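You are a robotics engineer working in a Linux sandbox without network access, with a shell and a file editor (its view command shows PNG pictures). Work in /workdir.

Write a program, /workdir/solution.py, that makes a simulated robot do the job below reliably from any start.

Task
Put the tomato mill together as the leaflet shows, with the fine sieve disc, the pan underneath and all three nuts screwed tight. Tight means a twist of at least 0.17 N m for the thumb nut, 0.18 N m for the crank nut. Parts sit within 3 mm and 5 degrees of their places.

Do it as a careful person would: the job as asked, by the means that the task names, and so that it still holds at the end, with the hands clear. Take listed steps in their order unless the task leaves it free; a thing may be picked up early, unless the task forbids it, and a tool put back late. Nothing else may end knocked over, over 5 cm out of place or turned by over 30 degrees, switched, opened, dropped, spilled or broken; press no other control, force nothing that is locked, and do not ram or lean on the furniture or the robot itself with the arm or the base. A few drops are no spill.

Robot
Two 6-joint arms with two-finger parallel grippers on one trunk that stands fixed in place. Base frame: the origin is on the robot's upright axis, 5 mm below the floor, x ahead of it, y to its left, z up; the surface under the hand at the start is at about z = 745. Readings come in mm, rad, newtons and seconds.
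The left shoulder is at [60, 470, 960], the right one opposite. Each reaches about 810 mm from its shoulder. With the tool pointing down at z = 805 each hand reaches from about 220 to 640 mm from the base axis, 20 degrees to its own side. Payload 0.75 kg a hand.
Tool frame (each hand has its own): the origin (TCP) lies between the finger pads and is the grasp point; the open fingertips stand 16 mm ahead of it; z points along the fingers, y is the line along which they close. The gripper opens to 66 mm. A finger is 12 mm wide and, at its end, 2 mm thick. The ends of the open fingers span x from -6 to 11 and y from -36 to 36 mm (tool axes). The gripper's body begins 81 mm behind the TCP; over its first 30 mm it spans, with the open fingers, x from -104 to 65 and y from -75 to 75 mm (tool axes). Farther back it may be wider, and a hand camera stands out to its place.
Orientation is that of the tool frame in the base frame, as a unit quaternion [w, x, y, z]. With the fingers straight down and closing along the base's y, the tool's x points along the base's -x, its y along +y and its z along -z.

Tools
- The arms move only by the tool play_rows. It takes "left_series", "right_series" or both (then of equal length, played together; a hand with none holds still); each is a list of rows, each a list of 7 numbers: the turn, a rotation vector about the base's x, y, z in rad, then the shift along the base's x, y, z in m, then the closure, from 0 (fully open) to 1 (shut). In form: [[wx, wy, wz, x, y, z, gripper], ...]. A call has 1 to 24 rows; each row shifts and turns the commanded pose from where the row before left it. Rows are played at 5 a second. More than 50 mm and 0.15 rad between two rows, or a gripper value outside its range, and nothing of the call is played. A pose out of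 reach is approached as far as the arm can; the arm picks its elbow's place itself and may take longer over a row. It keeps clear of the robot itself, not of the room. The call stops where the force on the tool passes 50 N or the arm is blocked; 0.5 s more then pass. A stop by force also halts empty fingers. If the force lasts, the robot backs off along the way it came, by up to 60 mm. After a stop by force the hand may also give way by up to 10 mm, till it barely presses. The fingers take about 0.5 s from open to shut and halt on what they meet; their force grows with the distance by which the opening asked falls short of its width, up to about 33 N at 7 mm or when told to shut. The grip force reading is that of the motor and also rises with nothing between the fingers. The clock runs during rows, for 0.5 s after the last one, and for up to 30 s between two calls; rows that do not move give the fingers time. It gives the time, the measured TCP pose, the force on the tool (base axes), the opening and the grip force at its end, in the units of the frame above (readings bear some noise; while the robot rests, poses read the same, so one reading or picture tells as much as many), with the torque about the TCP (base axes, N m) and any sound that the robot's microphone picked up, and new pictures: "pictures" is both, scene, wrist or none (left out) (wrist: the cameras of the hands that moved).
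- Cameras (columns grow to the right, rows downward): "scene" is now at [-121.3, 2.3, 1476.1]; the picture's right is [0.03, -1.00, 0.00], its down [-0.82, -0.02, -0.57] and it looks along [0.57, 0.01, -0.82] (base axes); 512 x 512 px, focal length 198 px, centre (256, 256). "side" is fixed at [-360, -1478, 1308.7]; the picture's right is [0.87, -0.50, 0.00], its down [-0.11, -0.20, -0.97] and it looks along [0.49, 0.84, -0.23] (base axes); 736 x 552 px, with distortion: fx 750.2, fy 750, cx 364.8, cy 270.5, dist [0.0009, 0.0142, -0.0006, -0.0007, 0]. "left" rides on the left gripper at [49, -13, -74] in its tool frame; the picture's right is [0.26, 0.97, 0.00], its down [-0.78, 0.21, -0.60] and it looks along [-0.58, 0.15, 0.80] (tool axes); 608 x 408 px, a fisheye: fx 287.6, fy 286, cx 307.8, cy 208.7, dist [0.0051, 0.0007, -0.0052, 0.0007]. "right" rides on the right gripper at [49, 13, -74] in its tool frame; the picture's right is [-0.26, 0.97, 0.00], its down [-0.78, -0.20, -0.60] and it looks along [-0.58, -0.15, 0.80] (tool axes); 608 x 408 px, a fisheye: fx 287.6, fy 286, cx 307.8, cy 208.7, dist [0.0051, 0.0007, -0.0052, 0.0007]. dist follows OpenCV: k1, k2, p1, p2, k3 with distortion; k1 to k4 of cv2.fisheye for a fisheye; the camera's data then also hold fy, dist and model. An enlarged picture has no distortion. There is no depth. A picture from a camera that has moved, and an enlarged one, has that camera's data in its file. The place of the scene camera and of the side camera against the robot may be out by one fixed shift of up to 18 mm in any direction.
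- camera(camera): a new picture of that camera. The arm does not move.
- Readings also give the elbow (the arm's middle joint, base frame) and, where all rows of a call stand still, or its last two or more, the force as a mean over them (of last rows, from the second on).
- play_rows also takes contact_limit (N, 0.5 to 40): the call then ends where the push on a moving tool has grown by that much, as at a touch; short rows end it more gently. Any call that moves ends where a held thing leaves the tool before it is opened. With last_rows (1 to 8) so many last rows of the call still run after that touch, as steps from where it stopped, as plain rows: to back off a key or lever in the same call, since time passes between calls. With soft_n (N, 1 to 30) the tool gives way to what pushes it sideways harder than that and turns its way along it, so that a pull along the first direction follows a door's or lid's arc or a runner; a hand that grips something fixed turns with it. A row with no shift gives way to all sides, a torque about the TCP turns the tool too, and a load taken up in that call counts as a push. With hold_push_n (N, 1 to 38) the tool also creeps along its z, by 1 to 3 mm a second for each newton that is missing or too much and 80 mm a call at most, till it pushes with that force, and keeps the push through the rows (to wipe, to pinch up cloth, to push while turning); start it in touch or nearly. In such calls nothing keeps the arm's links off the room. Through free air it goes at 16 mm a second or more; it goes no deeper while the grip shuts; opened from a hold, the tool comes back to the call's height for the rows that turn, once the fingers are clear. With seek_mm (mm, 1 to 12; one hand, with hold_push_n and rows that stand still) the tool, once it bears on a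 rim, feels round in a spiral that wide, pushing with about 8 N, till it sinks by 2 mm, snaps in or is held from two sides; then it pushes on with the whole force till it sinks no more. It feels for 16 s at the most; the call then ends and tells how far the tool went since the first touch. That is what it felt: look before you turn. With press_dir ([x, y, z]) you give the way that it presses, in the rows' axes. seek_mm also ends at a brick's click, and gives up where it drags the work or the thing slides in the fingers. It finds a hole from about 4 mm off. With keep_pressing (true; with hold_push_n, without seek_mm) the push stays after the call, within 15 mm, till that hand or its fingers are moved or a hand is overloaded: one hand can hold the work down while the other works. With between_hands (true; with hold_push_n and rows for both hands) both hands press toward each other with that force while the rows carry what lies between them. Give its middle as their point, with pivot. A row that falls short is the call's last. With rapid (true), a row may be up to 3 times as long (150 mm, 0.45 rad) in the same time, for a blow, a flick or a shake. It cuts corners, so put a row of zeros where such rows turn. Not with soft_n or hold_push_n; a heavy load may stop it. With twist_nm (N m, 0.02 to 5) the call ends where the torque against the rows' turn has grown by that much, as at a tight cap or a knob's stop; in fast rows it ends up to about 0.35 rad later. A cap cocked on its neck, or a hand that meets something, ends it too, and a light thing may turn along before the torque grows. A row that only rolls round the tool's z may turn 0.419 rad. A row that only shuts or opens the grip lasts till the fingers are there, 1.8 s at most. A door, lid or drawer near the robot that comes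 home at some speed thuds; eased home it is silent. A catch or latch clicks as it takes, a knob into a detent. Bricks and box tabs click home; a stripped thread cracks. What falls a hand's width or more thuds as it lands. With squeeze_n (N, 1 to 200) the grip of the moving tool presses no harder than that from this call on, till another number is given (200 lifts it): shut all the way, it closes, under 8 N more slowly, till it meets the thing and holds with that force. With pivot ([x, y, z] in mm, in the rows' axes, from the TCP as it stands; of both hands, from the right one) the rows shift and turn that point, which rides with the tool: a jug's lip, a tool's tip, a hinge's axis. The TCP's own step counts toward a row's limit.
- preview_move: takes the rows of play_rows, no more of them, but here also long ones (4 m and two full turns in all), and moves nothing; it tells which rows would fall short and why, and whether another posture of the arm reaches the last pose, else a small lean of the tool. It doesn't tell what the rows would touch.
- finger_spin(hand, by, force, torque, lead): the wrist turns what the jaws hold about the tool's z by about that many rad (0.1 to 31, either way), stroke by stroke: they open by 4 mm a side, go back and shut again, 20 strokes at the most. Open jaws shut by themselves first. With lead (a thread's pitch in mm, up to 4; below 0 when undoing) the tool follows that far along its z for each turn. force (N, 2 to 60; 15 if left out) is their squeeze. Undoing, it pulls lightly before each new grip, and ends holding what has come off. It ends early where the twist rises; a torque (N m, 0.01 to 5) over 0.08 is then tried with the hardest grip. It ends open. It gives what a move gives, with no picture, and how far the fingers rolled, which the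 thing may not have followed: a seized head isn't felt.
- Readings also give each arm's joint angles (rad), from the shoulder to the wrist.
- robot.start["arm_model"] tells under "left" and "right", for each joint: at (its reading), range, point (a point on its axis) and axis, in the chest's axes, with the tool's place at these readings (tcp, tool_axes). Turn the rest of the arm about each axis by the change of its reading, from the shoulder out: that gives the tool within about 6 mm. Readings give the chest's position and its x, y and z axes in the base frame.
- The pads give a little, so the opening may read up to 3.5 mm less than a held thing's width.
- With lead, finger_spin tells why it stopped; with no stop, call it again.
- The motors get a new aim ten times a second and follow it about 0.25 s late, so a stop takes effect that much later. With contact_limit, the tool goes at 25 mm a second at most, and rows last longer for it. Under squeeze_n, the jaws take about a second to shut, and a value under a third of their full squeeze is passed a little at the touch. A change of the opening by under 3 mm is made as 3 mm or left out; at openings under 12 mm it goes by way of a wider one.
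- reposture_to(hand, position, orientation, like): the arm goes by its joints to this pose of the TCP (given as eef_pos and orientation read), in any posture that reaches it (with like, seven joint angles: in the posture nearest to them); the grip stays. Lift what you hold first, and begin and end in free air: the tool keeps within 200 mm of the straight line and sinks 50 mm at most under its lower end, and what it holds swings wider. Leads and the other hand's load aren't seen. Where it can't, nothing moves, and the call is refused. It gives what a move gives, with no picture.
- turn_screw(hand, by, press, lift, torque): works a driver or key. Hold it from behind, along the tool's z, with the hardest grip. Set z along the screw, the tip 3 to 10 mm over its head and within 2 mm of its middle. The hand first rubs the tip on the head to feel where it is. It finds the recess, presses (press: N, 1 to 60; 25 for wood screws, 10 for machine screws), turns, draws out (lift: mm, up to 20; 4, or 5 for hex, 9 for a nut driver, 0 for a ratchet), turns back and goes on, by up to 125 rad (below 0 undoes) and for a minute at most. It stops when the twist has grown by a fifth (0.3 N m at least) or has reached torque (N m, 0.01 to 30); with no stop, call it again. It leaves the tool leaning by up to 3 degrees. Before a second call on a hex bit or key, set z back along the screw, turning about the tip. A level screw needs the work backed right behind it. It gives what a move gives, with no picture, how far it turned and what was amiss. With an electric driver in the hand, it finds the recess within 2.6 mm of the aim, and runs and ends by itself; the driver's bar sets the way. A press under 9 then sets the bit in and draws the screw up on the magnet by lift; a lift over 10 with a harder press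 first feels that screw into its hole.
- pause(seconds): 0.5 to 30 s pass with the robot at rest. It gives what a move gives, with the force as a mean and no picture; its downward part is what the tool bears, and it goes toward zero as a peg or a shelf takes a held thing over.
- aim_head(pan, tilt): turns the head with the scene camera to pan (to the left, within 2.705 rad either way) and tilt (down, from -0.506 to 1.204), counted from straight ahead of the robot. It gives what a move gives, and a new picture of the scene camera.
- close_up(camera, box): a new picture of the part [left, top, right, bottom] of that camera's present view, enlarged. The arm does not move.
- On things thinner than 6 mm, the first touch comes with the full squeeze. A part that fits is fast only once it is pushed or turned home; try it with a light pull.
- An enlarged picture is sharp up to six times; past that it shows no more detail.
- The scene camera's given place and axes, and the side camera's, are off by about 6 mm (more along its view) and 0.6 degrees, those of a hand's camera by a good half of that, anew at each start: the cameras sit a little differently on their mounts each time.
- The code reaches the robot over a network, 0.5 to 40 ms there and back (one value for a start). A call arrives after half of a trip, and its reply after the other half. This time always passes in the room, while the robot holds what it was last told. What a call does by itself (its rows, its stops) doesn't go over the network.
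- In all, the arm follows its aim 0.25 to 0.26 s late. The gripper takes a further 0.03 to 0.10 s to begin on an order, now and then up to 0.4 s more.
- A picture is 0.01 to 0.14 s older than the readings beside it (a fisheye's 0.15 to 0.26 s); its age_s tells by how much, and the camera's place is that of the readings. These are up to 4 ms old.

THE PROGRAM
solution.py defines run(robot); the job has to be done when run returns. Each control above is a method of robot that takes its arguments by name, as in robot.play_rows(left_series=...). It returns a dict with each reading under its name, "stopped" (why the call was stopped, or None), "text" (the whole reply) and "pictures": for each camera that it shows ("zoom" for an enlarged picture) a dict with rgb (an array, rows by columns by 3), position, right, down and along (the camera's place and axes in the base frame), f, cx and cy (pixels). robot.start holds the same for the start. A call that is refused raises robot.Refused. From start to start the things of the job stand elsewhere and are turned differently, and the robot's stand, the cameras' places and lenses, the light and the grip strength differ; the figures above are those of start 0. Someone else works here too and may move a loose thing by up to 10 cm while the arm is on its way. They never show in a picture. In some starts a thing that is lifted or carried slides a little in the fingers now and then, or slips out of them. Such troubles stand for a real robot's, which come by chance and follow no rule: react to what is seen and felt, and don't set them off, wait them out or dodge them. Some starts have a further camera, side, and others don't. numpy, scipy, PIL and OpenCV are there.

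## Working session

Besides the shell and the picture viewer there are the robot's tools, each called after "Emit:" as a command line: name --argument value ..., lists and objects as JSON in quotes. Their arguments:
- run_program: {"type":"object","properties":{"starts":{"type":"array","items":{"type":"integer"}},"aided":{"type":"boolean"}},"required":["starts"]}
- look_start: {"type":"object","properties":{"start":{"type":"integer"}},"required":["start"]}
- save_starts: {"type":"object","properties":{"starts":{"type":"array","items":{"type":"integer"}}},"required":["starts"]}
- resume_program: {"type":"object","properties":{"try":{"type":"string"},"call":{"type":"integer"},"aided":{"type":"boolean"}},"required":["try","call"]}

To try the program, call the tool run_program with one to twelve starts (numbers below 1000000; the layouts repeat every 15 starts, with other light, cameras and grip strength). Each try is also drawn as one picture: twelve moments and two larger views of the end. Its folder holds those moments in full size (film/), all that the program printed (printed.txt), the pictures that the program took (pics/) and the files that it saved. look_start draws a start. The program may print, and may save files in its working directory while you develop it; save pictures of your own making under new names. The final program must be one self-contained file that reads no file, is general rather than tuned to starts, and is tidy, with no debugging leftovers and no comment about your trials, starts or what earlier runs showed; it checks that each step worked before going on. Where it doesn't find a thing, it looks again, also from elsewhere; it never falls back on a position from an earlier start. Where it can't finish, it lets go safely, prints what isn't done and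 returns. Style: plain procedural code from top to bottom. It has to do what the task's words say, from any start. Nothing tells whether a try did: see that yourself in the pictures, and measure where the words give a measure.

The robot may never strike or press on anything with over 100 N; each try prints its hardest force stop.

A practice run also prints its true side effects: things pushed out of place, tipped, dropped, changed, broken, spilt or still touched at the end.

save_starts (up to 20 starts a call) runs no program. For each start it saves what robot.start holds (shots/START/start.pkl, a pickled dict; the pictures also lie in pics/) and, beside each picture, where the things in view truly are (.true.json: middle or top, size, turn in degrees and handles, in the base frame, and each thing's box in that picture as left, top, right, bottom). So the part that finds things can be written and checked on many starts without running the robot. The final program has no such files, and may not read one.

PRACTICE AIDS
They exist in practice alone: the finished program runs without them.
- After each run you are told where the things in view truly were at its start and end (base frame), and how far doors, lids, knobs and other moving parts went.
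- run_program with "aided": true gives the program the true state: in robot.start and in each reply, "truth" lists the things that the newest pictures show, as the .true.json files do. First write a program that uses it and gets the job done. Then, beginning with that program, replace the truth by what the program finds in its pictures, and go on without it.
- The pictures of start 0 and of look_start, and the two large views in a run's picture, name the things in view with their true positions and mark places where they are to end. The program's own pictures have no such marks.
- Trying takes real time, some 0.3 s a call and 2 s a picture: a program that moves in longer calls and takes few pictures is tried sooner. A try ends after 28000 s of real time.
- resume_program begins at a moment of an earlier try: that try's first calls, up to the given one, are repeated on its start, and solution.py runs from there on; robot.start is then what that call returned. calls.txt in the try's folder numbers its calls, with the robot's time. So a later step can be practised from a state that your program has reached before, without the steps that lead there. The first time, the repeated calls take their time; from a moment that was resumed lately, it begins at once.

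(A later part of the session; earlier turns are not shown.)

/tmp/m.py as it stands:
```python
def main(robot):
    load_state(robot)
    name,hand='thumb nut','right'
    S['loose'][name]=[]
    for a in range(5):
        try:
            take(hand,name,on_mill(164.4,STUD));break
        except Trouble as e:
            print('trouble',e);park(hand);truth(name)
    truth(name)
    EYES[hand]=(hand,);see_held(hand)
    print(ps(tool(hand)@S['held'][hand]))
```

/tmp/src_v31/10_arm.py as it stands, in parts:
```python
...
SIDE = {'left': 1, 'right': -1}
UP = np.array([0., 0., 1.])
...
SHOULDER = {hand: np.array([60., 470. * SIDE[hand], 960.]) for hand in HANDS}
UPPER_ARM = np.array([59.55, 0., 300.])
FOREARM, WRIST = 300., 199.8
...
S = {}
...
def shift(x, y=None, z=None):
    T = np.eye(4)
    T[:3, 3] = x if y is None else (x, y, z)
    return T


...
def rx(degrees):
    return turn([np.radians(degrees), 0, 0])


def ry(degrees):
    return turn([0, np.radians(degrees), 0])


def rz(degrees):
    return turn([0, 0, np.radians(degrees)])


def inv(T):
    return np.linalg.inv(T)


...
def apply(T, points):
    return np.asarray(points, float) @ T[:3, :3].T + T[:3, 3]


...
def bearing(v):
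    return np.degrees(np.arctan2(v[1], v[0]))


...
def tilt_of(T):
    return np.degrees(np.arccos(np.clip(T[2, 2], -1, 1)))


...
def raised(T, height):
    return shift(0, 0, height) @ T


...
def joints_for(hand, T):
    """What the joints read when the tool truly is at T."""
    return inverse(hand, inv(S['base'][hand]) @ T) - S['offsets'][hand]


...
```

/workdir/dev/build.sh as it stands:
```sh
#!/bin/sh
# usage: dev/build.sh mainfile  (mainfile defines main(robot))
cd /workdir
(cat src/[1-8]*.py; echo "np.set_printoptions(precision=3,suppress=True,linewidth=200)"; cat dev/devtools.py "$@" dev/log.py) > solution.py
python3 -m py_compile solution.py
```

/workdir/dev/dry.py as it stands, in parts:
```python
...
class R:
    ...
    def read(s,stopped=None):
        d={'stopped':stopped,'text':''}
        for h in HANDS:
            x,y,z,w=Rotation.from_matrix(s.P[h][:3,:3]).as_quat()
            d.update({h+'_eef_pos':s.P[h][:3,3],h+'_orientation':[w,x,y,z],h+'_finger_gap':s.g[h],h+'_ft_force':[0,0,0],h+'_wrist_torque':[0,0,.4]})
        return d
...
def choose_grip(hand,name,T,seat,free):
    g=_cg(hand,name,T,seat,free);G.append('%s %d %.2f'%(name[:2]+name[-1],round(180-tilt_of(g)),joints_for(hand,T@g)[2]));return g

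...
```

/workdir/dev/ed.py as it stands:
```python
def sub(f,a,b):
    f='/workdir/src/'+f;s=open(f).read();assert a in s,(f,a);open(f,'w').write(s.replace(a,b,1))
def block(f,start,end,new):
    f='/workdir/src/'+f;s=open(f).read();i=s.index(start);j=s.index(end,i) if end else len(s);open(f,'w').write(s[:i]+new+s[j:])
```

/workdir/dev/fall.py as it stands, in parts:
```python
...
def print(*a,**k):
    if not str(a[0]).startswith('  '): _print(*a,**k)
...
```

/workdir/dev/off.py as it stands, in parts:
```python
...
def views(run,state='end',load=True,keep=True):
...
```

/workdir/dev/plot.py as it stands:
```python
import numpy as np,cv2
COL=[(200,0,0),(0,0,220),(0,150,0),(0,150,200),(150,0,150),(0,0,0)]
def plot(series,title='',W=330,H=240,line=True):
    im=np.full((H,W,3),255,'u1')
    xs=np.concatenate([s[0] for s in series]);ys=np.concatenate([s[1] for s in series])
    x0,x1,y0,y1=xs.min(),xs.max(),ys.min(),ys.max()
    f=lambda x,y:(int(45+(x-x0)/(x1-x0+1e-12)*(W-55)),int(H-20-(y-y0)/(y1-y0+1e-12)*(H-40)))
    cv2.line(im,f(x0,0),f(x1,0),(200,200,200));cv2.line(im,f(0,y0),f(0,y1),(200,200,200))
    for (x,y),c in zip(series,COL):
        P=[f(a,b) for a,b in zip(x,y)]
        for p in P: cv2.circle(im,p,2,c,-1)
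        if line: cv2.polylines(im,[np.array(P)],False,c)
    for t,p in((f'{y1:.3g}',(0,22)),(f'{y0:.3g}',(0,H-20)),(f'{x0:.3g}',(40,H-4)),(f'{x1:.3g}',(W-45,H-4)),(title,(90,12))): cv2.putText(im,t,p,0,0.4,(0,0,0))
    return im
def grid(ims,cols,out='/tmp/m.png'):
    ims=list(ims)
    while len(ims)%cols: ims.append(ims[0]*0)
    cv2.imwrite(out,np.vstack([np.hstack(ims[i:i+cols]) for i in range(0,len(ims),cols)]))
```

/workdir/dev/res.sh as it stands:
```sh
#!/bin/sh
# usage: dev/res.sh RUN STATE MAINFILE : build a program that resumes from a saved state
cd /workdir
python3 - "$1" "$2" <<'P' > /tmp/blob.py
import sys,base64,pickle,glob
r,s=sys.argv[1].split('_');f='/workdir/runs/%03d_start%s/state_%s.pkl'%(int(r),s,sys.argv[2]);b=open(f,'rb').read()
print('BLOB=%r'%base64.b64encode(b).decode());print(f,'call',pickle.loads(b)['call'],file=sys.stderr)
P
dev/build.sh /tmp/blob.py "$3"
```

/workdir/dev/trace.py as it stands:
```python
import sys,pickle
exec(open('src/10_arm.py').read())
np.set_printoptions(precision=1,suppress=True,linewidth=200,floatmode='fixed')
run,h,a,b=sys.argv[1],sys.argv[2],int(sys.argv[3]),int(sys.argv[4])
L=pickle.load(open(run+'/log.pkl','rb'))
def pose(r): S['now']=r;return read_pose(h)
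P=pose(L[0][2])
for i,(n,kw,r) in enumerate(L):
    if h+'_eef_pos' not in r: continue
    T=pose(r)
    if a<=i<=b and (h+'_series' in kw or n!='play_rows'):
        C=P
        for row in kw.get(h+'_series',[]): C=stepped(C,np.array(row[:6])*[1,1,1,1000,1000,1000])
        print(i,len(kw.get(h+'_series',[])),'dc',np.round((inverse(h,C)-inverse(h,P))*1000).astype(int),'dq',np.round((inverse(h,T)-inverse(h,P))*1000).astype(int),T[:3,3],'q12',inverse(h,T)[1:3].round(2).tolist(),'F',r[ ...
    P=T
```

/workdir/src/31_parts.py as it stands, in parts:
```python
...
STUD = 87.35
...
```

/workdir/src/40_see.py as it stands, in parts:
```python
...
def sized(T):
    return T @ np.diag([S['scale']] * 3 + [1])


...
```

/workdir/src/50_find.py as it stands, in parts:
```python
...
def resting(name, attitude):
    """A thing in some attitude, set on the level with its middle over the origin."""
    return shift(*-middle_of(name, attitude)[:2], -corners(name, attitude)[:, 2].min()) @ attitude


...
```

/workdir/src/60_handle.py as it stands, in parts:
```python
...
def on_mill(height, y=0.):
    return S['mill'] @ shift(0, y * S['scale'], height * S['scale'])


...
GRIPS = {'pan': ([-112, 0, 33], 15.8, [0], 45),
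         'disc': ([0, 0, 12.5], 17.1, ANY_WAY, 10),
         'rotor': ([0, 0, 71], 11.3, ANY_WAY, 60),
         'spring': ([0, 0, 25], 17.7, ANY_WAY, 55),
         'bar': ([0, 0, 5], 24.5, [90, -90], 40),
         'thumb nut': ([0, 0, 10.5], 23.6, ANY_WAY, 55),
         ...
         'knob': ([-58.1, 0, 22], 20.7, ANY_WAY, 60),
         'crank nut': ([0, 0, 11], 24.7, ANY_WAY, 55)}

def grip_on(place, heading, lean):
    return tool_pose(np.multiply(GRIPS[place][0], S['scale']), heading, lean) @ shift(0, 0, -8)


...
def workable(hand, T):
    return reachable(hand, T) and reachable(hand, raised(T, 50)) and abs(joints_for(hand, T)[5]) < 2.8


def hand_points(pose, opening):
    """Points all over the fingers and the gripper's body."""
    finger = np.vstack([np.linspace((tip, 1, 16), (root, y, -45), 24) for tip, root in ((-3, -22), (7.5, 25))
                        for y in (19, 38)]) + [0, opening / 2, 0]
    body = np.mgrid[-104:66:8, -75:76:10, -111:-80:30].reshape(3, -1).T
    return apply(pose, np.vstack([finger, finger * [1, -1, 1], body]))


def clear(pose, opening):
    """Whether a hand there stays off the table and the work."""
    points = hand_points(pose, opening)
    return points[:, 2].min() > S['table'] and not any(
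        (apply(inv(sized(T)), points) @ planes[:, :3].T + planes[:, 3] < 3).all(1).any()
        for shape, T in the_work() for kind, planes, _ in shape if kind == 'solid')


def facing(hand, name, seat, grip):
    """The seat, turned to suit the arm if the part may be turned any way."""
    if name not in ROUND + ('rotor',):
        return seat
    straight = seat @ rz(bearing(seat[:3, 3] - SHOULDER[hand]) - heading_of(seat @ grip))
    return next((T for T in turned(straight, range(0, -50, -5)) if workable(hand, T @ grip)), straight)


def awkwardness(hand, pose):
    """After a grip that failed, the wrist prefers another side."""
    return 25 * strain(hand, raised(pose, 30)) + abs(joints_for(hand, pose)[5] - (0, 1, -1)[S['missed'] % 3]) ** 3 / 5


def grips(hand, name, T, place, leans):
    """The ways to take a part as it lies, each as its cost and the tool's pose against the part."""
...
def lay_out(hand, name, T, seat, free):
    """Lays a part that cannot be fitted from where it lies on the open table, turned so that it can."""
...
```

```bash
cd /workdir; head -12 runs/033_start12/out.txt | cut -c1-160; cat > /tmp/a.py <<'E'
exec(open('/workdir/dev/off.py').read())
V=views('32_12','drop6',load=False)
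hand,name='right','thumb nut';seat=on_mill(164.4,STUD);free=0
T=shift(488.4,-102.8,768.5)@rx(180)
options = sorted(grips(hand, name, T, name, range(0, 181, 5)), key=lambda option: option[0])
print(sorted({round(180-tilt_of(g)) for c,g in options}))
for d in range(-20,340,20):
    rest = shift(300, 240 * SIDE[hand], S['table']) @ resting(name, rz(d) @ ry(90))
    g=choose_grip(hand, name, rest, seat, free)
    ok=[round(180-tilt_of(grip)) for c,grip in options for goal in [rest @ rz(90 - bearing(grip[:3, 1]))] if workable(hand,goal@grip) and clear(goal@grip,36)]
    ok2=[round(180-tilt_of(grip)) for c,grip in options for goal in [rest @ rz(90 - bearing(grip[:3, 1]))] if workable(hand,goal@grip)]
    print(d,g is not None and round(180-tilt_of(g)),sorted({round(180-tilt_of(g)) for c,g in grips(hand,name,rest,name,range(0,60,5))}),sorted(set(ok)),sorted(set(ok2)))
for lean in range(0,60,5):
    g=grip_on(name,0,lean)
    for seat in (on_mill(164.4,STUD),on_mill(164.4,-STUD),on_mill(180)):
        e=facing(hand,name,seat,g)@g;print(lean,workable(hand,e),joints_for(hand,e),end=' ')
    print()
E
python3 /tmp/a.py
```

```text
552   search thumb nut [(0.75, [484, -101], 0), (0.53, [354, -75], 0), (0.25, [443, -256], 0)]
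563   see thumb nut [6, 7] 0.75 0.74 [488.7 -102.7 750.5 yaw 14.0 tilt -0.0 -0.1]
563   see thumb nut [6, 7] 0.76 0.77 [488.7 -102.7 767.5 yaw 64.8 tilt 0.4 -0.5]
563   inspect thumb nut [6, 7] 0.76 0.0 [488.7 -102.7 767.5 yaw 64.8 tilt 0.4 -0.5] 179
563 trouble the thumb nut cannot be taken as it lies
570    TRUE thumb nut [487.0, -104.0, 764.0] 37.0 180 [758.0, 771.0]
570    TRUE thumb nut [303.0, -66.0, 845.0] 229.0 93 [827.0, 863.0]
576   search thumb nut [(0.75, [484, -101], 0), (0.52, [354, -75], 0), (0.41, [612, -135], 0)]
587   see thumb nut [14, 15] 0.68 0.70 [488.8 -103.1 750.7 yaw 14.6 tilt -0.8 0.3]
587   see thumb nut [14, 15] 0.72 0.71 [488.7 -103.0 768.0 yaw 75.7 tilt 0.7 -0.7]
587   inspect thumb nut [14, 15] 0.72 0.0 [488.7 -103.0 768.0 yaw 75.7 tilt 0.7 -0.7] 179
587 trouble the thumb nut cannot be taken as it lies
[175, 180]
-20 45 [45, 50, 55] [] []
0 45 [45, 50, 55] [] []
20 45 [45, 50, 55] [] []
40 45 [45, 50, 55] [] []
60 50 [45, 50, 55] [] []
80 50 [45, 50, 55] [] [180]
100 50 [45, 50, 55] [] []
120 False [45, 50, 55] [] []
140 False [45, 50, 55] [] []
160 False [45, 50, 55] [] []
180 False [45, 50, 55] [] []
200 False [55] [] []
220 False [] [] []
240 False [55] [] []
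260 45 [45, 50, 55] [] []
280 45 [45, 50, 55] [] []
300 45 [45, 50, 55] [] [175, 180]
320 45 [45, 50, 55] [] []
0 False [ 0.99  0.83  0.7  -0.11  1.63 -0.06] 0 True [ 1.29  0.41  1.42 -0.11  1.33 -0.06] 0 True [ 1.13  0.56  1.13 -0.11  1.47 -0.06] 
5 True [ 0.99  0.72  0.89 -0.11  1.45 -0.05] 5 True [ 1.29  0.35  1.52 -0.11  1.2  -0.06] 5 True [ 1.13  0.49  1.25 -0.11  1.34 -0.06] 
10 True [ 0.99  0.64  1.05 -0.11  1.29 -0.05] 10 True [ 1.29  0.3   1.61 -0.11  1.08 -0.06] 10 True [ 1.13  0.42  1.36 -0.11  1.2  -0.05] 
15 True [ 0.99  0.57  1.18 -0.11  1.14 -0.05] 15 True [ 1.29  0.25  1.7  -0.11  0.95 -0.06] 15 True [ 1.13  0.37  1.46 -0.11  1.07 -0.05] 
20 True [ 0.99  0.51  1.3  -0.11  0.99 -0.05] 20 True [ 1.29  0.2   1.78 -0.11  0.82 -0.05] 20 True [ 1.13  0.31  1.56 -0.11  0.93 -0.05] 
25 True [ 0.99  0.46  1.41 -0.12  0.85 -0.05] 25 True [ 1.29  0.16  1.86 -0.12  0.7  -0.05] 25 True [ 1.13  0.27  1.65 -0.12  0.8  -0.05] 
30 True [ 0.99  0.41  1.51 -0.12  0.71 -0.05] 30 True [ 1.29  0.13  1.94 -0.12  0.56 -0.05] 30 True [ 1.13  0.23  1.74 -0.12  0.66 -0.05] 
35 True [ 0.99  0.38  1.61 -0.12  0.56 -0.05] 35 True [ 1.29  0.1   2.02 -0.12  0.43 -0.05] 35 True [ 1.13  0.2   1.82 -0.12  0.53 -0.05] 
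40 True [ 0.99  0.35  1.69 -0.13  0.42 -0.04] 40 True [ 1.4   0.1   2.07 -0.75  0.41  0.83] 40 True [ 1.13  0.17  1.9  -0.13  0.39 -0.04] 
45 True [ 1.08  0.35  1.74 -0.81  0.41  0.86] 45 True [ 1.45  0.1   2.11 -1.14  0.42  1.3 ] 45 True [ 1.23  0.17  1.94 -0.87  0.39  0.93] 
50 True [ 1.12  0.36  1.78 -1.2   0.43  1.31] 50 True [ 1.46  0.1   2.17 -1.48  0.41  1.65] 50 True [ 1.28  0.18  1.98 -1.26  0.43  1.4 ] 
55 True [ 1.14  0.36  1.84 -1.54  0.42  1.66] 55 True [ 1.44  0.09  2.25 -1.96  0.36  2.05] 55 True [ 1.3   0.18  2.04 -1.6   0.43  1.74] 
```

```bash
cd /workdir && cat > /tmp/e.py <<'E'
exec(open('/workdir/dev/ed.py').read())
block('60_handle.py','''            short = min(hand_points''','def choose_grip','''            lift = max(floor + 2 - hand_points(pose, GRIPS[place][1] + 16)[:, 2].min(), 0)
            pose = raised(pose, lift)
            if (lift < 5 or apply(pose, 16 * UP)[2] < floor + 8) and workable(hand, pose):
                yield lean / 12 + lift / 2 + 4 * abs(pose[2, 1]) + awkwardness(hand, pose), inv(T) @ pose


''')
E
python3 /tmp/e.py; cat > dev/plans.py <<'E'
exec(open('/workdir/dev/off.py').read())
import time
V=views('32_12','drop6',load=False)
seats={'rotor':(on_mill(79),26),'spring':(on_mill(113),78),'bar':(on_mill(145.7),42),'thumb nut':(on_mill(164.4,STUD),0),'crank':(shift(on_mill(158)[:3,3])@rz(45),31),'crank nut':(on_mill(180),0),'disc':(on_mill(75.3),14)}
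G=[]
def pick_up(hand,name,T,grip,w): G.append(grip);print('[pick %d q%s'%(180-tilt_of(T@grip),joints_for(hand,T@grip)[2:].round(1)),end=' ')
def put_down(hand,T): print('put %d q%s tilt %d]'%(180-tilt_of(T@G[-1]),joints_for(hand,T@G[-1])[2:].round(1),tilt_of(T)),end=' ');return T
_print=print
def print(*a,**k):
    if not a or not str(a[0]).startswith('  '): _print(*a,**k)
rng=np.random.default_rng(int(sys.argv[1]))
for name,tilt,spin in [('thumb nut',180,0),('crank nut',180,0),('thumb nut',90,0),('crank nut',90,0),('spring',90,0),('crank',90,90),('crank',90,-90),('crank',0,0),('bar',0,0),('rotor',25,0),('rotor',118,0)]:
    for k in range(3):
        x,y,d=rng.uniform(400,680),rng.uniform(-400,-100),rng.uniform(0,360)
        T=shift(x,y,S['table']+9.6)@resting(name,rz(d)@ry(tilt)@rz(spin))
        print(name,tilt,spin,int(x),int(y),int(d),end=': ');t0=time.time()
        try:
            for n in range(3):
                g=choose_grip('right',name,T,*seats[name])
                if g is not None: print('OK lean',round(180-tilt_of(g)),'%.0fs'%(time.time()-t0));break
                T=lay_out('right',name,T,*seats[name])
            else: print('LOOP')
        except Trouble as e: print('FAIL')
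E
python3 dev/plans.py 1
```

```text
thumb nut 180 0 543 -114 51: [pick 45 q[1.  0.8 1.1 1.3] put 45 q[ 2.4  1.3  0.8 -2.8] tilt 90] OK lean 50 8s
thumb nut 180 0 665 -306 152: [pick 45 q[1.  0.8 1.  1.4] put 45 q[ 2.4  1.3  0.8 -2.8] tilt 90] OK lean 50 7s
thumb nut 180 0 631 -277 197: [pick 45 q[0.9 0.7 1.2 1.3] put 45 q[ 2.4  1.3  0.8 -2.8] tilt 90] OK lean 50 7s
crank nut 180 0 407 -173 193: [pick 45 q[1.  0.4 1.7 0.6] put 45 q[ 2.4  1.3  0.8 -2.8] tilt 90] OK lean 50 8s
crank nut 180 0 492 -163 109: [pick 45 q[1.9 1.7 0.4 0.9] put 45 q[ 2.4  1.3  0.8 -2.8] tilt 90] OK lean 50 8s
crank nut 180 0 526 -359 145: [pick 45 q[2.  1.7 0.5 0.7] put 45 q[ 2.4  1.3  0.8 -2.8] tilt 90] OK lean 50 7s
thumb nut 90 0 456 -321 270: OK lean 45 0s
thumb nut 90 0 478 -254 353: OK lean 55 0s
thumb nut 90 0 669 -182 194: OK lean 50 0s
crank nut 90 0 477 -351 349: OK lean 50 0s
crank nut 90 0 544 -365 224: OK lean 45 0s
crank nut 90 0 617 -216 330: [pick 14 q[ 0.9 -0.2  1.   0.9] put 10 q[ 2.2 -0.4  0.5  1.4] tilt 90] OK lean 45 8s
spring 90 0 411 -241 165: OK lean 50 0s
spring 90 0 417 -207 306: OK lean 50 0s
spring 90 0 566 -321 302: OK lean 50 0s
crank 90 90 542 -246 271: [pick 39 q[1.6 0.8 0.9 1. ] put 50 q[ 1.7 -0.5  1.5  2.8] tilt 0] OK lean 0 0s
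crank 90 90 441 -154 245: [pick 39 q[2.1 1.7 0.4 0.8] put 50 q[ 1.7 -0.5  1.5  2.8] tilt 0] OK lean 0 0s
crank 90 90 620 -342 288: [pick 30 q[0.9 0.4 1.4 1.1] put 59 q[ 1.5 -0.5  1.7  2.8] tilt 0] OK lean 0 0s
crank 90 -90 453 -375 307: [pick 45 q[1.3 0.5 1.5 0.6] put 45 q[ 2.4  1.1  0.8 -2.8] tilt 0] OK lean 0 0s
crank 90 -90 641 -137 169: [pick 45 q[ 1.1 -1.1  0.7 -1.7] put 45 q[ 2.4  1.1  0.8 -2.8] tilt 0] OK lean 0 0s
crank 90 -90 476 -397 232: [pick 45 q[2.1 1.4 0.7 0.6] put 45 q[ 2.4  1.1  0.8 -2.8] tilt 0] OK lean 0 0s
crank 0 0 601 -149 101: OK lean 45 0s
crank 0 0 460 -208 289: OK lean 0 0s
crank 0 0 669 -354 173: OK lean 0 0s
bar 0 0 650 -273 212: FAIL
bar 0 0 406 -197 330: OK lean 0 0s
bar 0 0 631 -134 237: FAIL
rotor 25 0 468 -169 76: OK lean 15 0s
rotor 25 0 632 -381 297: OK lean 20 0s
rotor 25 0 446 -287 114: OK lean 0 0s
rotor 118 0 593 -346 142: [pick 38 q[ 1.2 -0.8  1.3 -1.7] put 85 q[ 1.8  0.9  1.8 -2.8] tilt 0] OK lean 0 4s
rotor 118 0 401 -321 151: [pick 38 q[ 2.  -0.8  1.  -1.3] put 85 q[ 1.8  0.9  1.8 -2.8] tilt 0] OK lean 0 4s
rotor 118 0 429 -210 136: FAIL
```

```bash
cd /workdir && dev/res.sh 32_12 drop6 /tmp/m.py
```

```text
/workdir/runs/032_start12/state_drop6.pkl call 546
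```

Emit:
resume_program --try "032_start12" --call 546 --aided true

```text
start 12: the program crashed; ended at 1272 s after 153 calls; force stops 4, the hardest at 77 N; side effects: none; picture: runs/034_start12/film.png
truly, at the start (base frame, mm): mill frame middle [637.0, 63.0, 833.0], turned -92.0 degrees; catch pan middle [625.0, 417.0, 780.0], turned -94.0 degrees; fine sieve disc middle [526.0, 277.0, 767.0], turned -94.0 degrees; paddle rotor middle [614.0, -142.0, 814.0], turned -92.0 degrees; coil spring middle [634.0, -280.0, 775.0], turned -92.0 degrees; cross bar middle [509.0, -192.0, 771.0], turned -92.0 degrees; crank middle [586.0, -239.0, 777.0], turned -92.0 degrees; thumb nut middle [448.0, -116.0, 764.0], turned -92.0 degrees; thumb nut middle [446.0, -185.0, 764.0], turned -92.0 degrees; crank nut middle [443.0, -258.0, 766.0], turned -92.0 degrees; crank board middle [544.0, -193.0, 762.0], turned -92.0 degrees
truly, at the end (base frame, mm): mill frame middle [295.0, -14.0, 833.0], turned -171.0 degrees; catch pan middle [625.0, 417.0, 780.0], turned -94.0 degrees; fine sieve disc middle [295.0, -15.0, 835.0], turned -141.0 degrees; paddle rotor middle [295.0, -14.0, 882.0], turned -81.0 degrees; coil spring middle [285.0, -37.0, 840.0], turned 81.0 degrees; cross bar middle [507.0, -200.0, 771.0], turned -94.0 degrees; crank middle [624.0, -248.0, 777.0], turned -84.0 degrees; thumb nut middle [295.0, -241.0, 760.0], turned -170.0 degrees; thumb nut middle [310.0, -52.0, 845.0], turned 143.0 degrees; crank nut middle [441.0, -258.0, 766.0], turned -92.0 degrees; checked towel middle [507.0, -529.0, 770.0], its own corners [[479.0, -520.0, 749.0], [605.0, -481.0, 749.0], [608.0, -571.0, 749.0], [357.0, -619.0, 749.0]], 23%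 lying open
trouble the thumb nut had to be laid out anew
trouble the right arm stopped: stopped in row 8 (right hand): the force on the tool passed its limit at 54 N (the readings are from after the stop); the commanded pose is now the measured one
trouble the right arm stopped: stopped in row 11 (right hand): the force on the tool passed its limit at 69 N (the readings are from after the stop); the commanded pose is now the measured one
trouble the right arm stopped: stopped in row 4 (right hand): the force on the tool passed its limit at 74 N (the readings are from after the stop); the commanded pose is now the measured one
trouble the right arm stopped: stopped in row 3 (right hand): the force on the tool passed its limit at 77 N (the readings are from after the stop); the commanded pose is now the measured one
real 262 cpu 37
Traceback (most recent call last):
  File "solution.py", line 1794, in run
    main(R)
    ~~~~^^^
  File "solution.py", line 1767, in main
    EYES[hand]=(hand,);see_held(hand)
                       ~~~~~~~~^^^^^^
  File "solution.py", line 1076, in see_held
    name, T = S['holding'][hand], tool(hand) @ S['held'][hand]
                                               ~~~~~~~~~^^^^^^
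KeyError: 'right'
```

```bash
cd /workdir && sed -n '1,26p' runs/034_start12/out.txt | cut -c1-160; python3 dev/trace.py runs/034_start12 right 17 95 | grep -v "^[0-9]* [012] dc" | cut -c1-230
```

```text
552   search thumb nut [(0.75, [484, -101], 0), (0.56, [354, -75], 0), (0.24, [443, -256], 0)]
563   see thumb nut [6, 7] 0.76 0.76 [488.6 -102.7 750.5 yaw -25.3 tilt -0.1 -0.0]
563   see thumb nut [6, 7] 0.77 0.75 [488.7 -102.6 767.5 yaw 125.7 tilt 0.6 -0.5]
563   inspect thumb nut [6, 7] 0.77 0.0 [488.7 -102.6 767.5 yaw 125.7 tilt 0.6 -0.5] 179
563   lay out thumb nut 90 100 135
571   see thumb nut [8] 0.65 0.65 0.35 [486.9 -101.0 768.2 yaw 16.7 tilt 0.0 0.1]
573   see thumb nut [8, 9] 0.64 0.67 0.66 0.61 [487.4 -101.8 769.1 yaw 43.6 tilt -0.0 0.1]
573   see thumb nut [9] 0.89 [487.4 -102.1 769.3 yaw -153.1 tilt -0.6 -0.0]
581   at grip thumb nut 135 [0.49 1.01 1.1  0.75 1.19 1.13] [-0.4  0.8  4.3]
596   lowered -0.9 [1.4 0.1] 2
598 trouble the thumb nut had to be laid out anew
604    TRUE thumb nut [295.0, -241.0, 760.0] -80.0 90 [744.0, 776.0]
604    TRUE thumb nut [303.0, -66.0, 845.0] 229.0 93 [827.0, 863.0]
607 trouble the right arm stopped: stopped in row 8 (right hand): the force on the tool passed its limit at 54 N (the readings are from after the stop); the com
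614    TRUE thumb nut [295.0, -241.0, 760.0] -80.0 90 [744.0, 776.0]
614    TRUE thumb nut [305.0, -64.0, 845.0] 229.0 93 [827.0, 863.0]
620   search thumb nut [(0.55, [356, -71], 0), (0.47, [292, -235], 0), (0.41, [612, -135], 0)]
620   search thumb nut [(0.75, [295, -245], 90), (0.54, [361, -65], 86), (0.43, [291, -74], 79)]
629   see thumb nut [16, 17] 0.92 0.93 [298.6 -247.7 756.3 yaw 92.4 tilt -10.5 56.3]
629   see thumb nut [16, 17] 0.47 0.61 [295.4 -230.5 756.5 yaw -74.1 tilt 10.5 -56.3]
629   inspect thumb nut [16, 17] 0.92 0.0 [298.6 -247.7 756.3 yaw 92.4 tilt -10.5 56.3] 90
633 trouble the right arm stopped: stopped in row 11 (right hand): the force on the tool passed its limit at 69 N (the readings are from after the stop); the co
640    TRUE thumb nut [295.0, -241.0, 760.0] -80.0 90 [744.0, 776.0]
640    TRUE thumb nut [307.0, -60.0, 845.0] 230.0 93 [827.0, 863.0]
646   search thumb nut [(0.55, [359, -68], 0), (0.45, [292, -234], 0), (0.41, [612, -135], 0)]
646   search thumb nut [(0.75, [295, -245], 90), (0.47, [363, -61], 88), (0.42, [305, -72], 83)]
19 24 dc [   2 -248   45   -2    6    5] dq [  -1 -219   38   -2    6  -11] [ 486.2 -100.2  973.2] q12 [0.67, 0.86] F [16.5, 16.1, 3.1] -0.03 66.0 
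20 5 dc [  0 -40 -13   0  12   1] dq [  0 -29 -27  -1  23   2] [ 485.8 -100.7  997.7] q12 [0.64, 0.84] F [5.6, 7.3, -1.6] -0.06 66.0 
21 24 dc [-276   29  152  609  -35 2503] dq [-265   74    4  566  103 2571] [ 498.1 -137.6  972.7] q12 [0.72, 0.84] F [-12.1, -5.3, -2.2] -0.13 66.0 
22 7 dc [-93  34 -11 205  48 853] dq [-88  28  -7 193  45 857] [ 506.2 -150.5  980.1] q12 [0.74, 0.83] F [-8.6, -2.9, -0.3] -0.16 66.0 
23 13 dc [  -1  190  257   40 -319 -311] dq [  -3  183  266   42 -319 -310] [ 498.7 -152.8  804.6] q12 [0.93, 1.1] F [-0.5, -1.1, 4.0] 0.21 66.0 
26 10 dc [   57    44     7    36   -82 -1057] dq [   50    49     9    44   -66 -1060] [ 484.2 -126.1  777.0] q12 [0.98, 1.11] F [-9.3, -6.1, 4.9] 0.2 66.0 
29 4 dc [ 38  44 -18  20 -44  -3] dq [ 45  38 -17  28 -45 -10] [ 475.8 -101.9  761.4] q12 [1.02, 1.08] F [-10.8, -6.4, 7.5] 0.2 40.1 
32 3 dc [  5 -43  16   1 -24 -15] dq [ -1 -17  13  -3 -11  -5] [ 476.6 -104.2  766.3] q12 [1.01, 1.08] F [15.3, 8.0, -5.0] 0.14 40.1 
38 9 dc [   3 -115   26  -27   55   68] dq [ -3 -96  10 -27  55  70] [ 479.4 -108.2  810.2] q12 [0.91, 1.12] F [13.0, 7.5, -6.9] -0.22 22.8 
39 14 dc [   0 -217 -196  -62  277  299] dq [   1 -182 -246  -64  301  315] [ 486.0 -106.8  979.3] q12 [0.72, 0.87] F [1.1, 1.4, -7.4] -0.15 22.8 
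40 24 dc [  -68  -456   696    20  -232 -1688] dq [  -80  -438   638    35  -156 -1679] [ 412.5 -181.8 1008.2] q12 [0.29, 1.51] F [12.7, 5.8, 1.0] 0.21 22.8 
41 14 dc [  -64  -454   681    34  -232 -1679] dq [  -78  -441   650    42  -171 -1695] [ 294.8 -257.3  983.6] q12 [-0.15, 2.16] F [8.7, 2.5, 0.8] 0.19 22.8 
42 8 dc [  -1  512  194  387 -365 -705] dq [  -9  488  209  402 -361 -729] [ 284.4 -252.7  805.7] q12 [0.33, 2.37] F [2.3, -0.5, 3.4] 0.19 22.8 
43 5 dc [   6  130  -23  105  -33 -153] dq [   3  127   -9  106  -35 -148] [ 282.4 -251.0  772.2] q12 [0.46, 2.36] F [-3.9, -1.9, 4.6] 0.19 22.8 
55 5 dc [-104 -119   29 -168   54  102] dq [-101 -102   16 -169   56  103] [ 286.2 -278.2  787.3] q12 [0.41, 2.37] F [4.9, 2.5, -7.9] -0.17 46.8 
56 8 dc [   3 -578 -191 -384  410  750] dq [   4 -571 -184 -381  410  739] [ 293.2 -284.4  982.0] q12 [-0.16, 2.19] F [0.9, 0.6, -6.2] -0.21 46.8 
57 18 dc [-234 -258 -200 -828  279 1891] dq [-206 -232 -226 -851  307 1901] [ 297.0 -487.8 1062.8] q12 [-0.4, 1.96] F [1.2, -0.2, -5.7] 0.03 46.8 
60 20 dc [1126  815 -589 -426  352 -655] dq [1116  798 -580 -411  344 -660] [ 297.6 -181.4 1006.7] q12 [0.4, 1.38] F [-4.8, -11.1, -2.0] 0.1 65.8 
61 8 dc [  -2  268  211   24 -436  185] dq [   1  186  196   19 -386  141] [ 303.7 -174.7  861.5] q12 [0.59, 1.58] F [-0.4, -1.0, -0.8] 0.09 65.8 stopped in row 8 (right hand): the force on the tool passed 
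64 5 dc [  33   16 -131   19  129  -25] dq [  31    7 -118   12  121  -20] [ 297.4 -153.7  889.9] q12 [0.59, 1.46] F [-3.0, -9.1, -0.6] 0.16 65.8 
65 10 dc [   0 -165 -169  -35  285 -123] dq [   4 -129 -182  -30  288 -125] [ 293.5 -154.3 1004.9] q12 [0.46, 1.28] F [0.4, 1.1, -5.8] 0.08 65.8 
66 24 dc [-1125  -816   691   413  -386   605] dq [-1108  -814   644   396  -353   633] [ 307.4 -479.4 1063.3] q12 [-0.35, 1.92] F [8.2, 0.2, 5.3] 0.0 65.8 
76 10 dc [ 801  332 -112   11 -233  886] dq [ 808  318  -90   -2 -228  894] [ 300.7 -243.0  997.7] q12 [-0.06, 1.86] F [-5.5, -6.4, -2.0] -0.06 65.8 
77 6 dc [   3  202  262   -2 -451    3] dq [  12  194  255   -6 -452   25] [ 296.3 -237.6  863.4] q12 [0.13, 2.11] F [1.7, 1.0, 3.9] -0.03 65.8 
81 15 dc [   -2    -4     8    -3   -10 -1749] dq [   -9     4     3     9    -4 -1759] [ 296.8 -239.3  861.3] q12 [0.14, 2.12] F [2.1, 2.0, 3.8] -0.14 65.8 
85 6 dc [   1 -216 -265   -1  457    6] dq [   0 -193 -259   -2  454   -8] [ 300.6 -241.6  996.2] q12 [-0.06, 1.86] F [1.5, 0.6, -5.9] 0.04 65.8 
86 14 dc [ 306  487 -484 -401  590  175] dq [ 305  465 -477 -404  581  163] [ 297.0 -182.9 1004.0] q12 [0.41, 1.38] F [-5.4, -10.5, -2.5] 0.11 65.8 
87 11 dc [   2  269  205   25 -434  177] dq [   7  187  184   12 -375  163] [ 303.0 -174.8  862.1] q12 [0.6, 1.56] F [0.1, -1.5, 0.4] 0.14 65.8 stopped in row 11 (right hand): the force on the tool passed
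90 5 dc [  33   19 -134   18  129  -25] dq [  27    9 -124   16  122  -25] [ 297.6 -153.5  890.4] q12 [0.6, 1.44] F [-4.4, -10.8, 0.9] 0.14 65.8 
91 10 dc [  -2 -163 -171  -34  284 -124] dq [   2 -125 -189  -27  294 -124] [ 293.4 -154.0 1005.9] q12 [0.48, 1.25] F [-0.4, 0.8, -4.3] 0.1 65.8 
92 24 dc [-699 -519  451  255 -256  392] dq [-695 -521  424  243 -235  398] [ 350.1 -381.1 1056.0] q12 [-0.04, 1.68] F [9.1, 5.2, 4.0] -0.02 65.8 
93 10 dc [-467 -339  286  168 -165  258] dq [-464 -344  278  163 -156  262] [ 298.3 -489.6 1062.1] q12 [-0.39, 1.96] F [6.8, 0.1, 4.6] -0.05 65.8 
```

View /workdir/runs/034_start12/film.png

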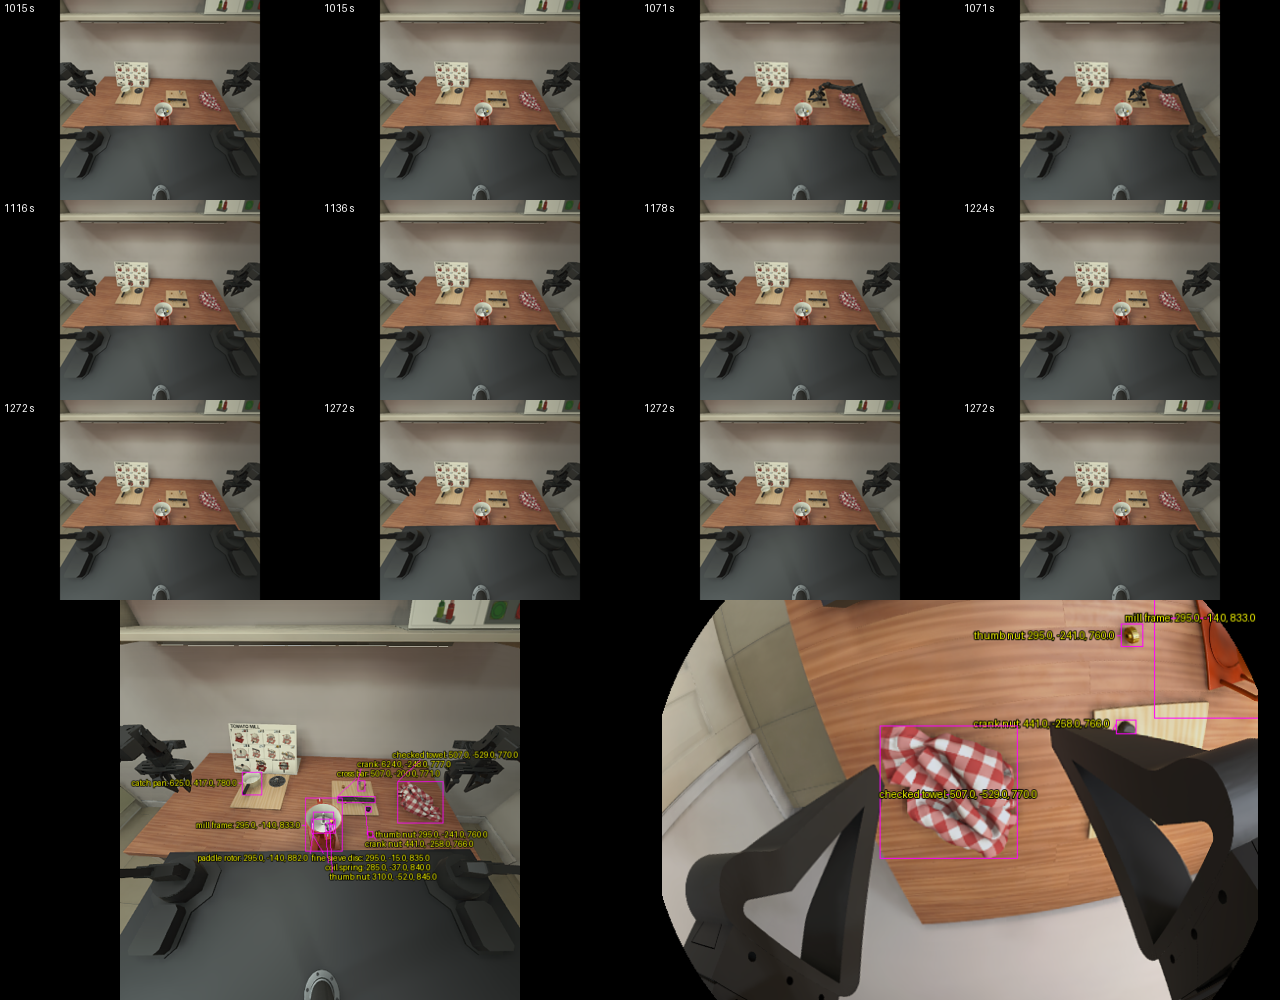

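```bash
cd /workdir && cat > /tmp/e.py <<'E'
exec(open('/workdir/dev/ed.py').read())
block('60_handle.py','def hand_points','def facing','''def hand_points(pose, opening):
    """Points all over the fingers and the gripper's body."""
    finger = np.vstack([np.linspace((tip, 1, 16), (root, y, -45), 24) for tip, root in ((-3, -22), (7.5, 25))
                        for y in (19, 38)]) + [0, opening / 2, 0]
    body = np.mgrid[-104:66:8, -75:76:10, -141:-80:30].reshape(3, -1).T
    return apply(pose, np.vstack([finger, finger * [1, -1, 1], body]))


def near_work(points, margin):
    return any((apply(inv(sized(T)), points) @ planes[:, :3].T + planes[:, 3] < margin).all(1).any()
               for shape, T in the_work() for kind, planes, _ in shape if kind == 'solid')


def clear(hand, pose, opening):
    """Whether a hand there, with its wrist and forearm, stays off the table and the work."""
    waist, shoulder = np.degrees(joints_for(hand, pose)[:2])
    elbow = SHOULDER[hand] + apply(rz(waist) @ ry(shoulder), UPPER_ARM)
    arm = np.r_[apply(pose, np.outer(range(-270, -120, 20), UP)), np.linspace(apply(pose, -WRIST * UP), elbow, 12)]
    points = hand_points(pose, opening)
    return points[:, 2].min() > S['table'] and not near_work(arm, 50) and not near_work(points, 3)


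''')
import re
for f in ('50_find.py','60_handle.py'):
    p='/workdir/src/'+f;s=open(p).read()
    s=re.sub(r'(?<![_\w])clear\((?!hand)','clear(hand, ',s);open(p,'w').write(s)
E
python3 /tmp/e.py; grep -n "clear(" src/*; timeout 550 python3 dev/dry.py 2>&1 | tail -16; dev/res.sh 32_12 drop6 /tmp/m.py
```

```text
src/50_find.py:74:                     if all(clear(hand, P, 76) for P in turned(pose @ shift(0, 0, 25 - way), range(-50, 51, 25)))), 240)
src/60_handle.py:157:def clear(hand, pose, opening):
src/60_handle.py:199:    return next((grip for _, grip in options if clear(hand, T @ grip, GRIPS[name][1] + 16)), None)
src/60_handle.py:223:    hovers = [pose for pose in hovers if workable(hand, pose @ shift(0, 0, -70)) and clear(hand, pose @ shift(0, 0, -50), 76)]
src/60_handle.py:276:            if workable(hand, goal @ grip) and clear(hand, goal @ grip, width + 12) and clear(hand, T @ grip, width + 16):
0 dic 0 1.47 | ror 20 1.05 | spg 5 1.00 | bar 0 1.35 | tht 0 1.34 | tht 0 1.61 | crk 5 1.01 | crt 0 1.81
1 dic 0 1.58 | ror 30 1.04 | spg 15 1.03 | bar 0 1.12 | tht 0 1.10 | tht 0 1.41 | crk 15 1.04 | crt 0 1.66
2 dic 0 1.65 | ror 30 0.99 | spg 25 0.98 | bar 0 1.06 | tht 0 1.24 | tht 0 1.43 | crk 20 0.92 | crt 0 1.56
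3 dic 0 1.54 | ror 10 1.04 | spg 0 1.01 | bar 0 1.56 | tht 0 1.60 | tht 0 1.80 | crk 0 1.07 | crt 0 1.96
4 dic 0 1.33 | ror 25 0.98 | spg 15 1.03 | bar 0 1.19 | tht 0 1.22 | tht 0 1.48 | crk 10 0.90 | crt 0 1.69
5 dic 0 1.10 | ror 0 1.11 | spg 0 1.36 | bar 0 1.79 | tht 0 1.80 | tht 0 2.01 | crk 0 1.40 | crt 0 2.18
6 dic 0 1.54 | ror 30 1.00 | spg 25 0.95 | bar 0 1.08 | tht 0 1.29 | tht 0 1.45 | crk 20 0.91 | crt 0 1.56
7 dic 0 1.98 | ror 50 0.88 | spg 40 0.90 | bar 40 0.87 | tht 10 1.01 | tht 0 1.00 | crk 40 0.95 | crt 0 1.21
8 dic 0 1.37 | ror 15 1.06 | spg 5 1.03 | bar 0 1.48 | tht 0 1.53 | tht 0 1.74 | crk 0 0.95 | crt 0 1.91
9 dic 0 1.62 | ror 25 1.01 | spg 15 1.02 | bar 0 1.22 | tht 0 1.28 | tht 0 1.52 | crk 10 0.90 | crt 0 1.71
10 dic 0 1.29 | ror 20 0.95 | spg 15 1.03 | bar 0 1.29 | tht 0 1.39 | tht 0 1.59 | crk 10 0.94 | crt 0 1.74
11 dic 0 1.24 | ror 10 1.07 | spg 0 1.11 | bar 0 1.57 | tht 0 1.58 | tht 0 1.80 | crk 0 1.15 | crt 0 1.99
12 dic 0 1.37 | ror 25 0.98 | spg 15 1.05 | bar 0 1.22 | tht 0 1.24 | tht 0 1.51 | crk 10 0.94 | crt 0 1.72
13 dic 0 1.54 | ror 30 0.99 | spg 20 1.02 | bar 0 1.10 | tht 0 1.16 | tht 0 1.43 | crk 15 0.92 | crt 0 1.63
14 dic 0 1.53 | ror 35 1.04 | spg 25 1.02 | bar 0 1.00 | tht 0 1.10 | tht 0 1.35 | crk 20 0.93 | crt 0 1.54/workdir/runs/032_start12/state_drop6.pkl call 546
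```

Emit:
resume_program --try "032_start12" --call 546 --aided true

```text
start 12: the program crashed; ended at 1280 s after 121 calls; force stops 0; side effects: none; picture: runs/035_start12/film.png
truly, at the start (base frame, mm): mill frame middle [637.0, 63.0, 833.0], turned -92.0 degrees; catch pan middle [625.0, 417.0, 780.0], turned -94.0 degrees; fine sieve disc middle [526.0, 277.0, 767.0], turned -94.0 degrees; paddle rotor middle [614.0, -142.0, 814.0], turned -92.0 degrees; coil spring middle [634.0, -280.0, 775.0], turned -92.0 degrees; cross bar middle [509.0, -192.0, 771.0], turned -92.0 degrees; crank middle [586.0, -239.0, 777.0], turned -92.0 degrees; thumb nut middle [448.0, -116.0, 764.0], turned -92.0 degrees; thumb nut middle [446.0, -185.0, 764.0], turned -92.0 degrees; crank nut middle [443.0, -258.0, 766.0], turned -92.0 degrees; crank board middle [544.0, -193.0, 762.0], turned -92.0 degrees
truly, at the end (base frame, mm): mill frame middle [290.0, -28.0, 833.0], turned -175.0 degrees; catch pan middle [625.0, 417.0, 780.0], turned -94.0 degrees; fine sieve disc middle [290.0, -28.0, 835.0], turned -145.0 degrees; paddle rotor middle [291.0, -28.0, 882.0], turned -85.0 degrees; coil spring middle [280.0, -49.0, 840.0], turned 76.0 degrees; cross bar middle [507.0, -192.0, 771.0], turned -94.0 degrees; crank middle [624.0, -247.0, 777.0], turned -84.0 degrees; thumb nut middle [487.0, -104.0, 764.0], turned -53.0 degrees; thumb nut middle [303.0, -66.0, 845.0], turned 139.0 degrees; crank nut middle [441.0, -258.0, 766.0], turned -92.0 degrees; checked towel middle [507.0, -529.0, 770.0], its own corners [[479.0, -520.0, 749.0], [605.0, -481.0, 749.0], [608.0, -571.0, 749.0], [357.0, -619.0, 749.0]], 23% lying open
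trouble the thumb nut cannot be taken as it lies
trouble the thumb nut cannot be taken as it lies
trouble the thumb nut cannot be taken as it lies
trouble the thumb nut cannot be taken as it lies
trouble the thumb nut cannot be taken as it lies
real 255 cpu 61
Traceback (most recent call last):
  File "solution.py", line 1800, in run
    main(R)
    ~~~~^^^
  File "solution.py", line 1773, in main
    EYES[hand]=(hand,);see_held(hand)
                       ~~~~~~~~^^^^^^
  File "solution.py", line 1076, in see_held
    name, T = S['holding'][hand], tool(hand) @ S['held'][hand]
                                               ~~~~~~~~~^^^^^^
KeyError: 'right'
```

```bash
cd /workdir && sed -i "s/rest = shift(300, 240 \* SIDE\[hand\], S\['table'\])/rest = shift(290, 330 * SIDE[hand], S['table'])/" src/60_handle.py && sed -i "s/x,y,d=rng.uniform(400,680),rng.uniform(-400,-100),rng.uniform(0,360)/x,y,d=rng.uniform(400,680),rng.uniform(-400,-100),rng.uniform(0,360)\n        if k==0 and tilt==180: x,y=488,-103/" dev/plans.py && python3 dev/plans.py 2
```

```text
thumb nut 180 0 488 -103 293: FAIL
thumb nut 180 0 425 -219 262: FAIL
thumb nut 180 0 452 -383 98: FAIL
crank nut 180 0 488 -103 54: FAIL
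crank nut 180 0 521 -199 152: FAIL
crank nut 180 0 577 -109 245: FAIL
thumb nut 90 0 509 -343 124: OK lean 45 0s
thumb nut 90 0 543 -132 279: OK lean 45 0s
thumb nut 90 0 489 -122 169: [pick 5 q[ 1.1 -0.2  1.1 -2.3] put 5 q[2.4 0.  0.6 0.7] tilt 90] OK lean 45 5s
crank nut 90 0 594 -367 37: [pick 5 q[ 0.9 -0.1  1.3 -0.5] put 5 q[2.4 0.  0.6 0.7] tilt 90] OK lean 45 5s
crank nut 90 0 456 -134 244: OK lean 45 0s
crank nut 90 0 637 -206 146: OK lean 45 0s
spring 90 0 544 -221 310: OK lean 50 0s
spring 90 0 522 -132 220: [pick 31 q[1.6 0.5 0.4 2.5] put 30 q[2.1 0.3 1.  0.3] tilt 90] OK lean 50 5s
spring 90 0 632 -250 249: OK lean 50 0s
crank 90 90 494 -243 77: FAIL
crank 90 90 428 -388 252: [pick 45 q[2.3 1.2 0.8 0.5] put 45 q[ 2.3  0.9  1.  -2.7] tilt 0] OK lean 0 0s
crank 90 90 527 -130 300: [pick 45 q[1.  0.7 1.4 1.1] put 45 q[ 2.3  0.9  1.  -2.7] tilt 0] OK lean 0 0s
crank 90 -90 507 -107 213: FAIL
crank 90 -90 614 -277 70: FAIL
crank 90 -90 448 -345 217: FAIL
crank 0 0 431 -394 299: OK lean 0 0s
crank 0 0 427 -264 175: OK lean 0 0s
crank 0 0 573 -248 337: OK lean 5 0s
bar 0 0 610 -227 222: OK lean 30 0s
bar 0 0 541 -110 81: OK lean 15 0s
bar 0 0 592 -233 15: OK lean 5 0s
rotor 25 0 482 -121 282: OK lean 0 0s
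rotor 25 0 403 -311 3: OK lean 0 0s
rotor 25 0 631 -366 20: OK lean 40 0s
rotor 118 0 674 -266 114: FAIL
rotor 118 0 413 -283 131: FAIL
rotor 118 0 546 -397 53: FAIL
```

```bash
cd /workdir && sed -i "s/< floor + 8) and workable/< floor + 9) and workable/" src/60_handle.py && python3 dev/plans.py 2 > /tmp/p1 & cd /workdir; sleep 5; sed -i "s/rest = shift(290, 330 \*/rest = shift(300, 280 */" src/60_handle.py;  python3 dev/plans.py 2 > /tmp/p2; wait; grep "180 0\|crank 90\|118" /tmp/p1; echo;  grep "180 0\|crank 90\|118" /tmp/p2
```

```text
thumb nut 180 0 488 -103 293: FAIL
thumb nut 180 0 425 -219 262: FAIL
thumb nut 180 0 452 -383 98: FAIL
crank nut 180 0 488 -103 54: FAIL
crank nut 180 0 521 -199 152: FAIL
crank nut 180 0 577 -109 245: FAIL
crank 90 90 494 -243 77: FAIL
crank 90 90 428 -388 252: [pick 45 q[2.3 1.2 0.8 0.5] put 45 q[ 2.3  0.9  1.  -2.7] tilt 0] OK lean 0 0s
crank 90 90 527 -130 300: [pick 45 q[1.  0.7 1.4 1.1] put 45 q[ 2.3  0.9  1.  -2.7] tilt 0] OK lean 0 0s
crank 90 -90 507 -107 213: FAIL
crank 90 -90 614 -277 70: FAIL
crank 90 -90 448 -345 217: FAIL
rotor 118 0 674 -266 114: FAIL
rotor 118 0 413 -283 131: FAIL
rotor 118 0 546 -397 53: FAIL

thumb nut 180 0 488 -103 293: FAIL
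thumb nut 180 0 425 -219 262: FAIL
thumb nut 180 0 452 -383 98: FAIL
crank nut 180 0 488 -103 54: FAIL
crank nut 180 0 521 -199 152: FAIL
crank nut 180 0 577 -109 245: FAIL
crank 90 90 494 -243 77: [pick 31 q[ 0.9 -0.6  1.5 -0.6] put 60 q[ 2.   0.9  1.2 -2.8] tilt 0] OK lean 0 0s
crank 90 90 428 -388 252: [pick 45 q[2.3 1.2 0.8 0.5] put 45 q[ 2.4  1.3  0.8 -2.8] tilt 0] OK lean 0 0s
crank 90 90 527 -130 300: [pick 45 q[1.  0.7 1.4 1.1] put 45 q[ 2.4  1.3  0.8 -2.8] tilt 0] OK lean 0 0s
crank 90 -90 507 -107 213: FAIL
crank 90 -90 614 -277 70: FAIL
crank 90 -90 448 -345 217: FAIL
rotor 118 0 674 -266 114: FAIL
rotor 118 0 413 -283 131: FAIL
rotor 118 0 546 -397 53: FAIL
```

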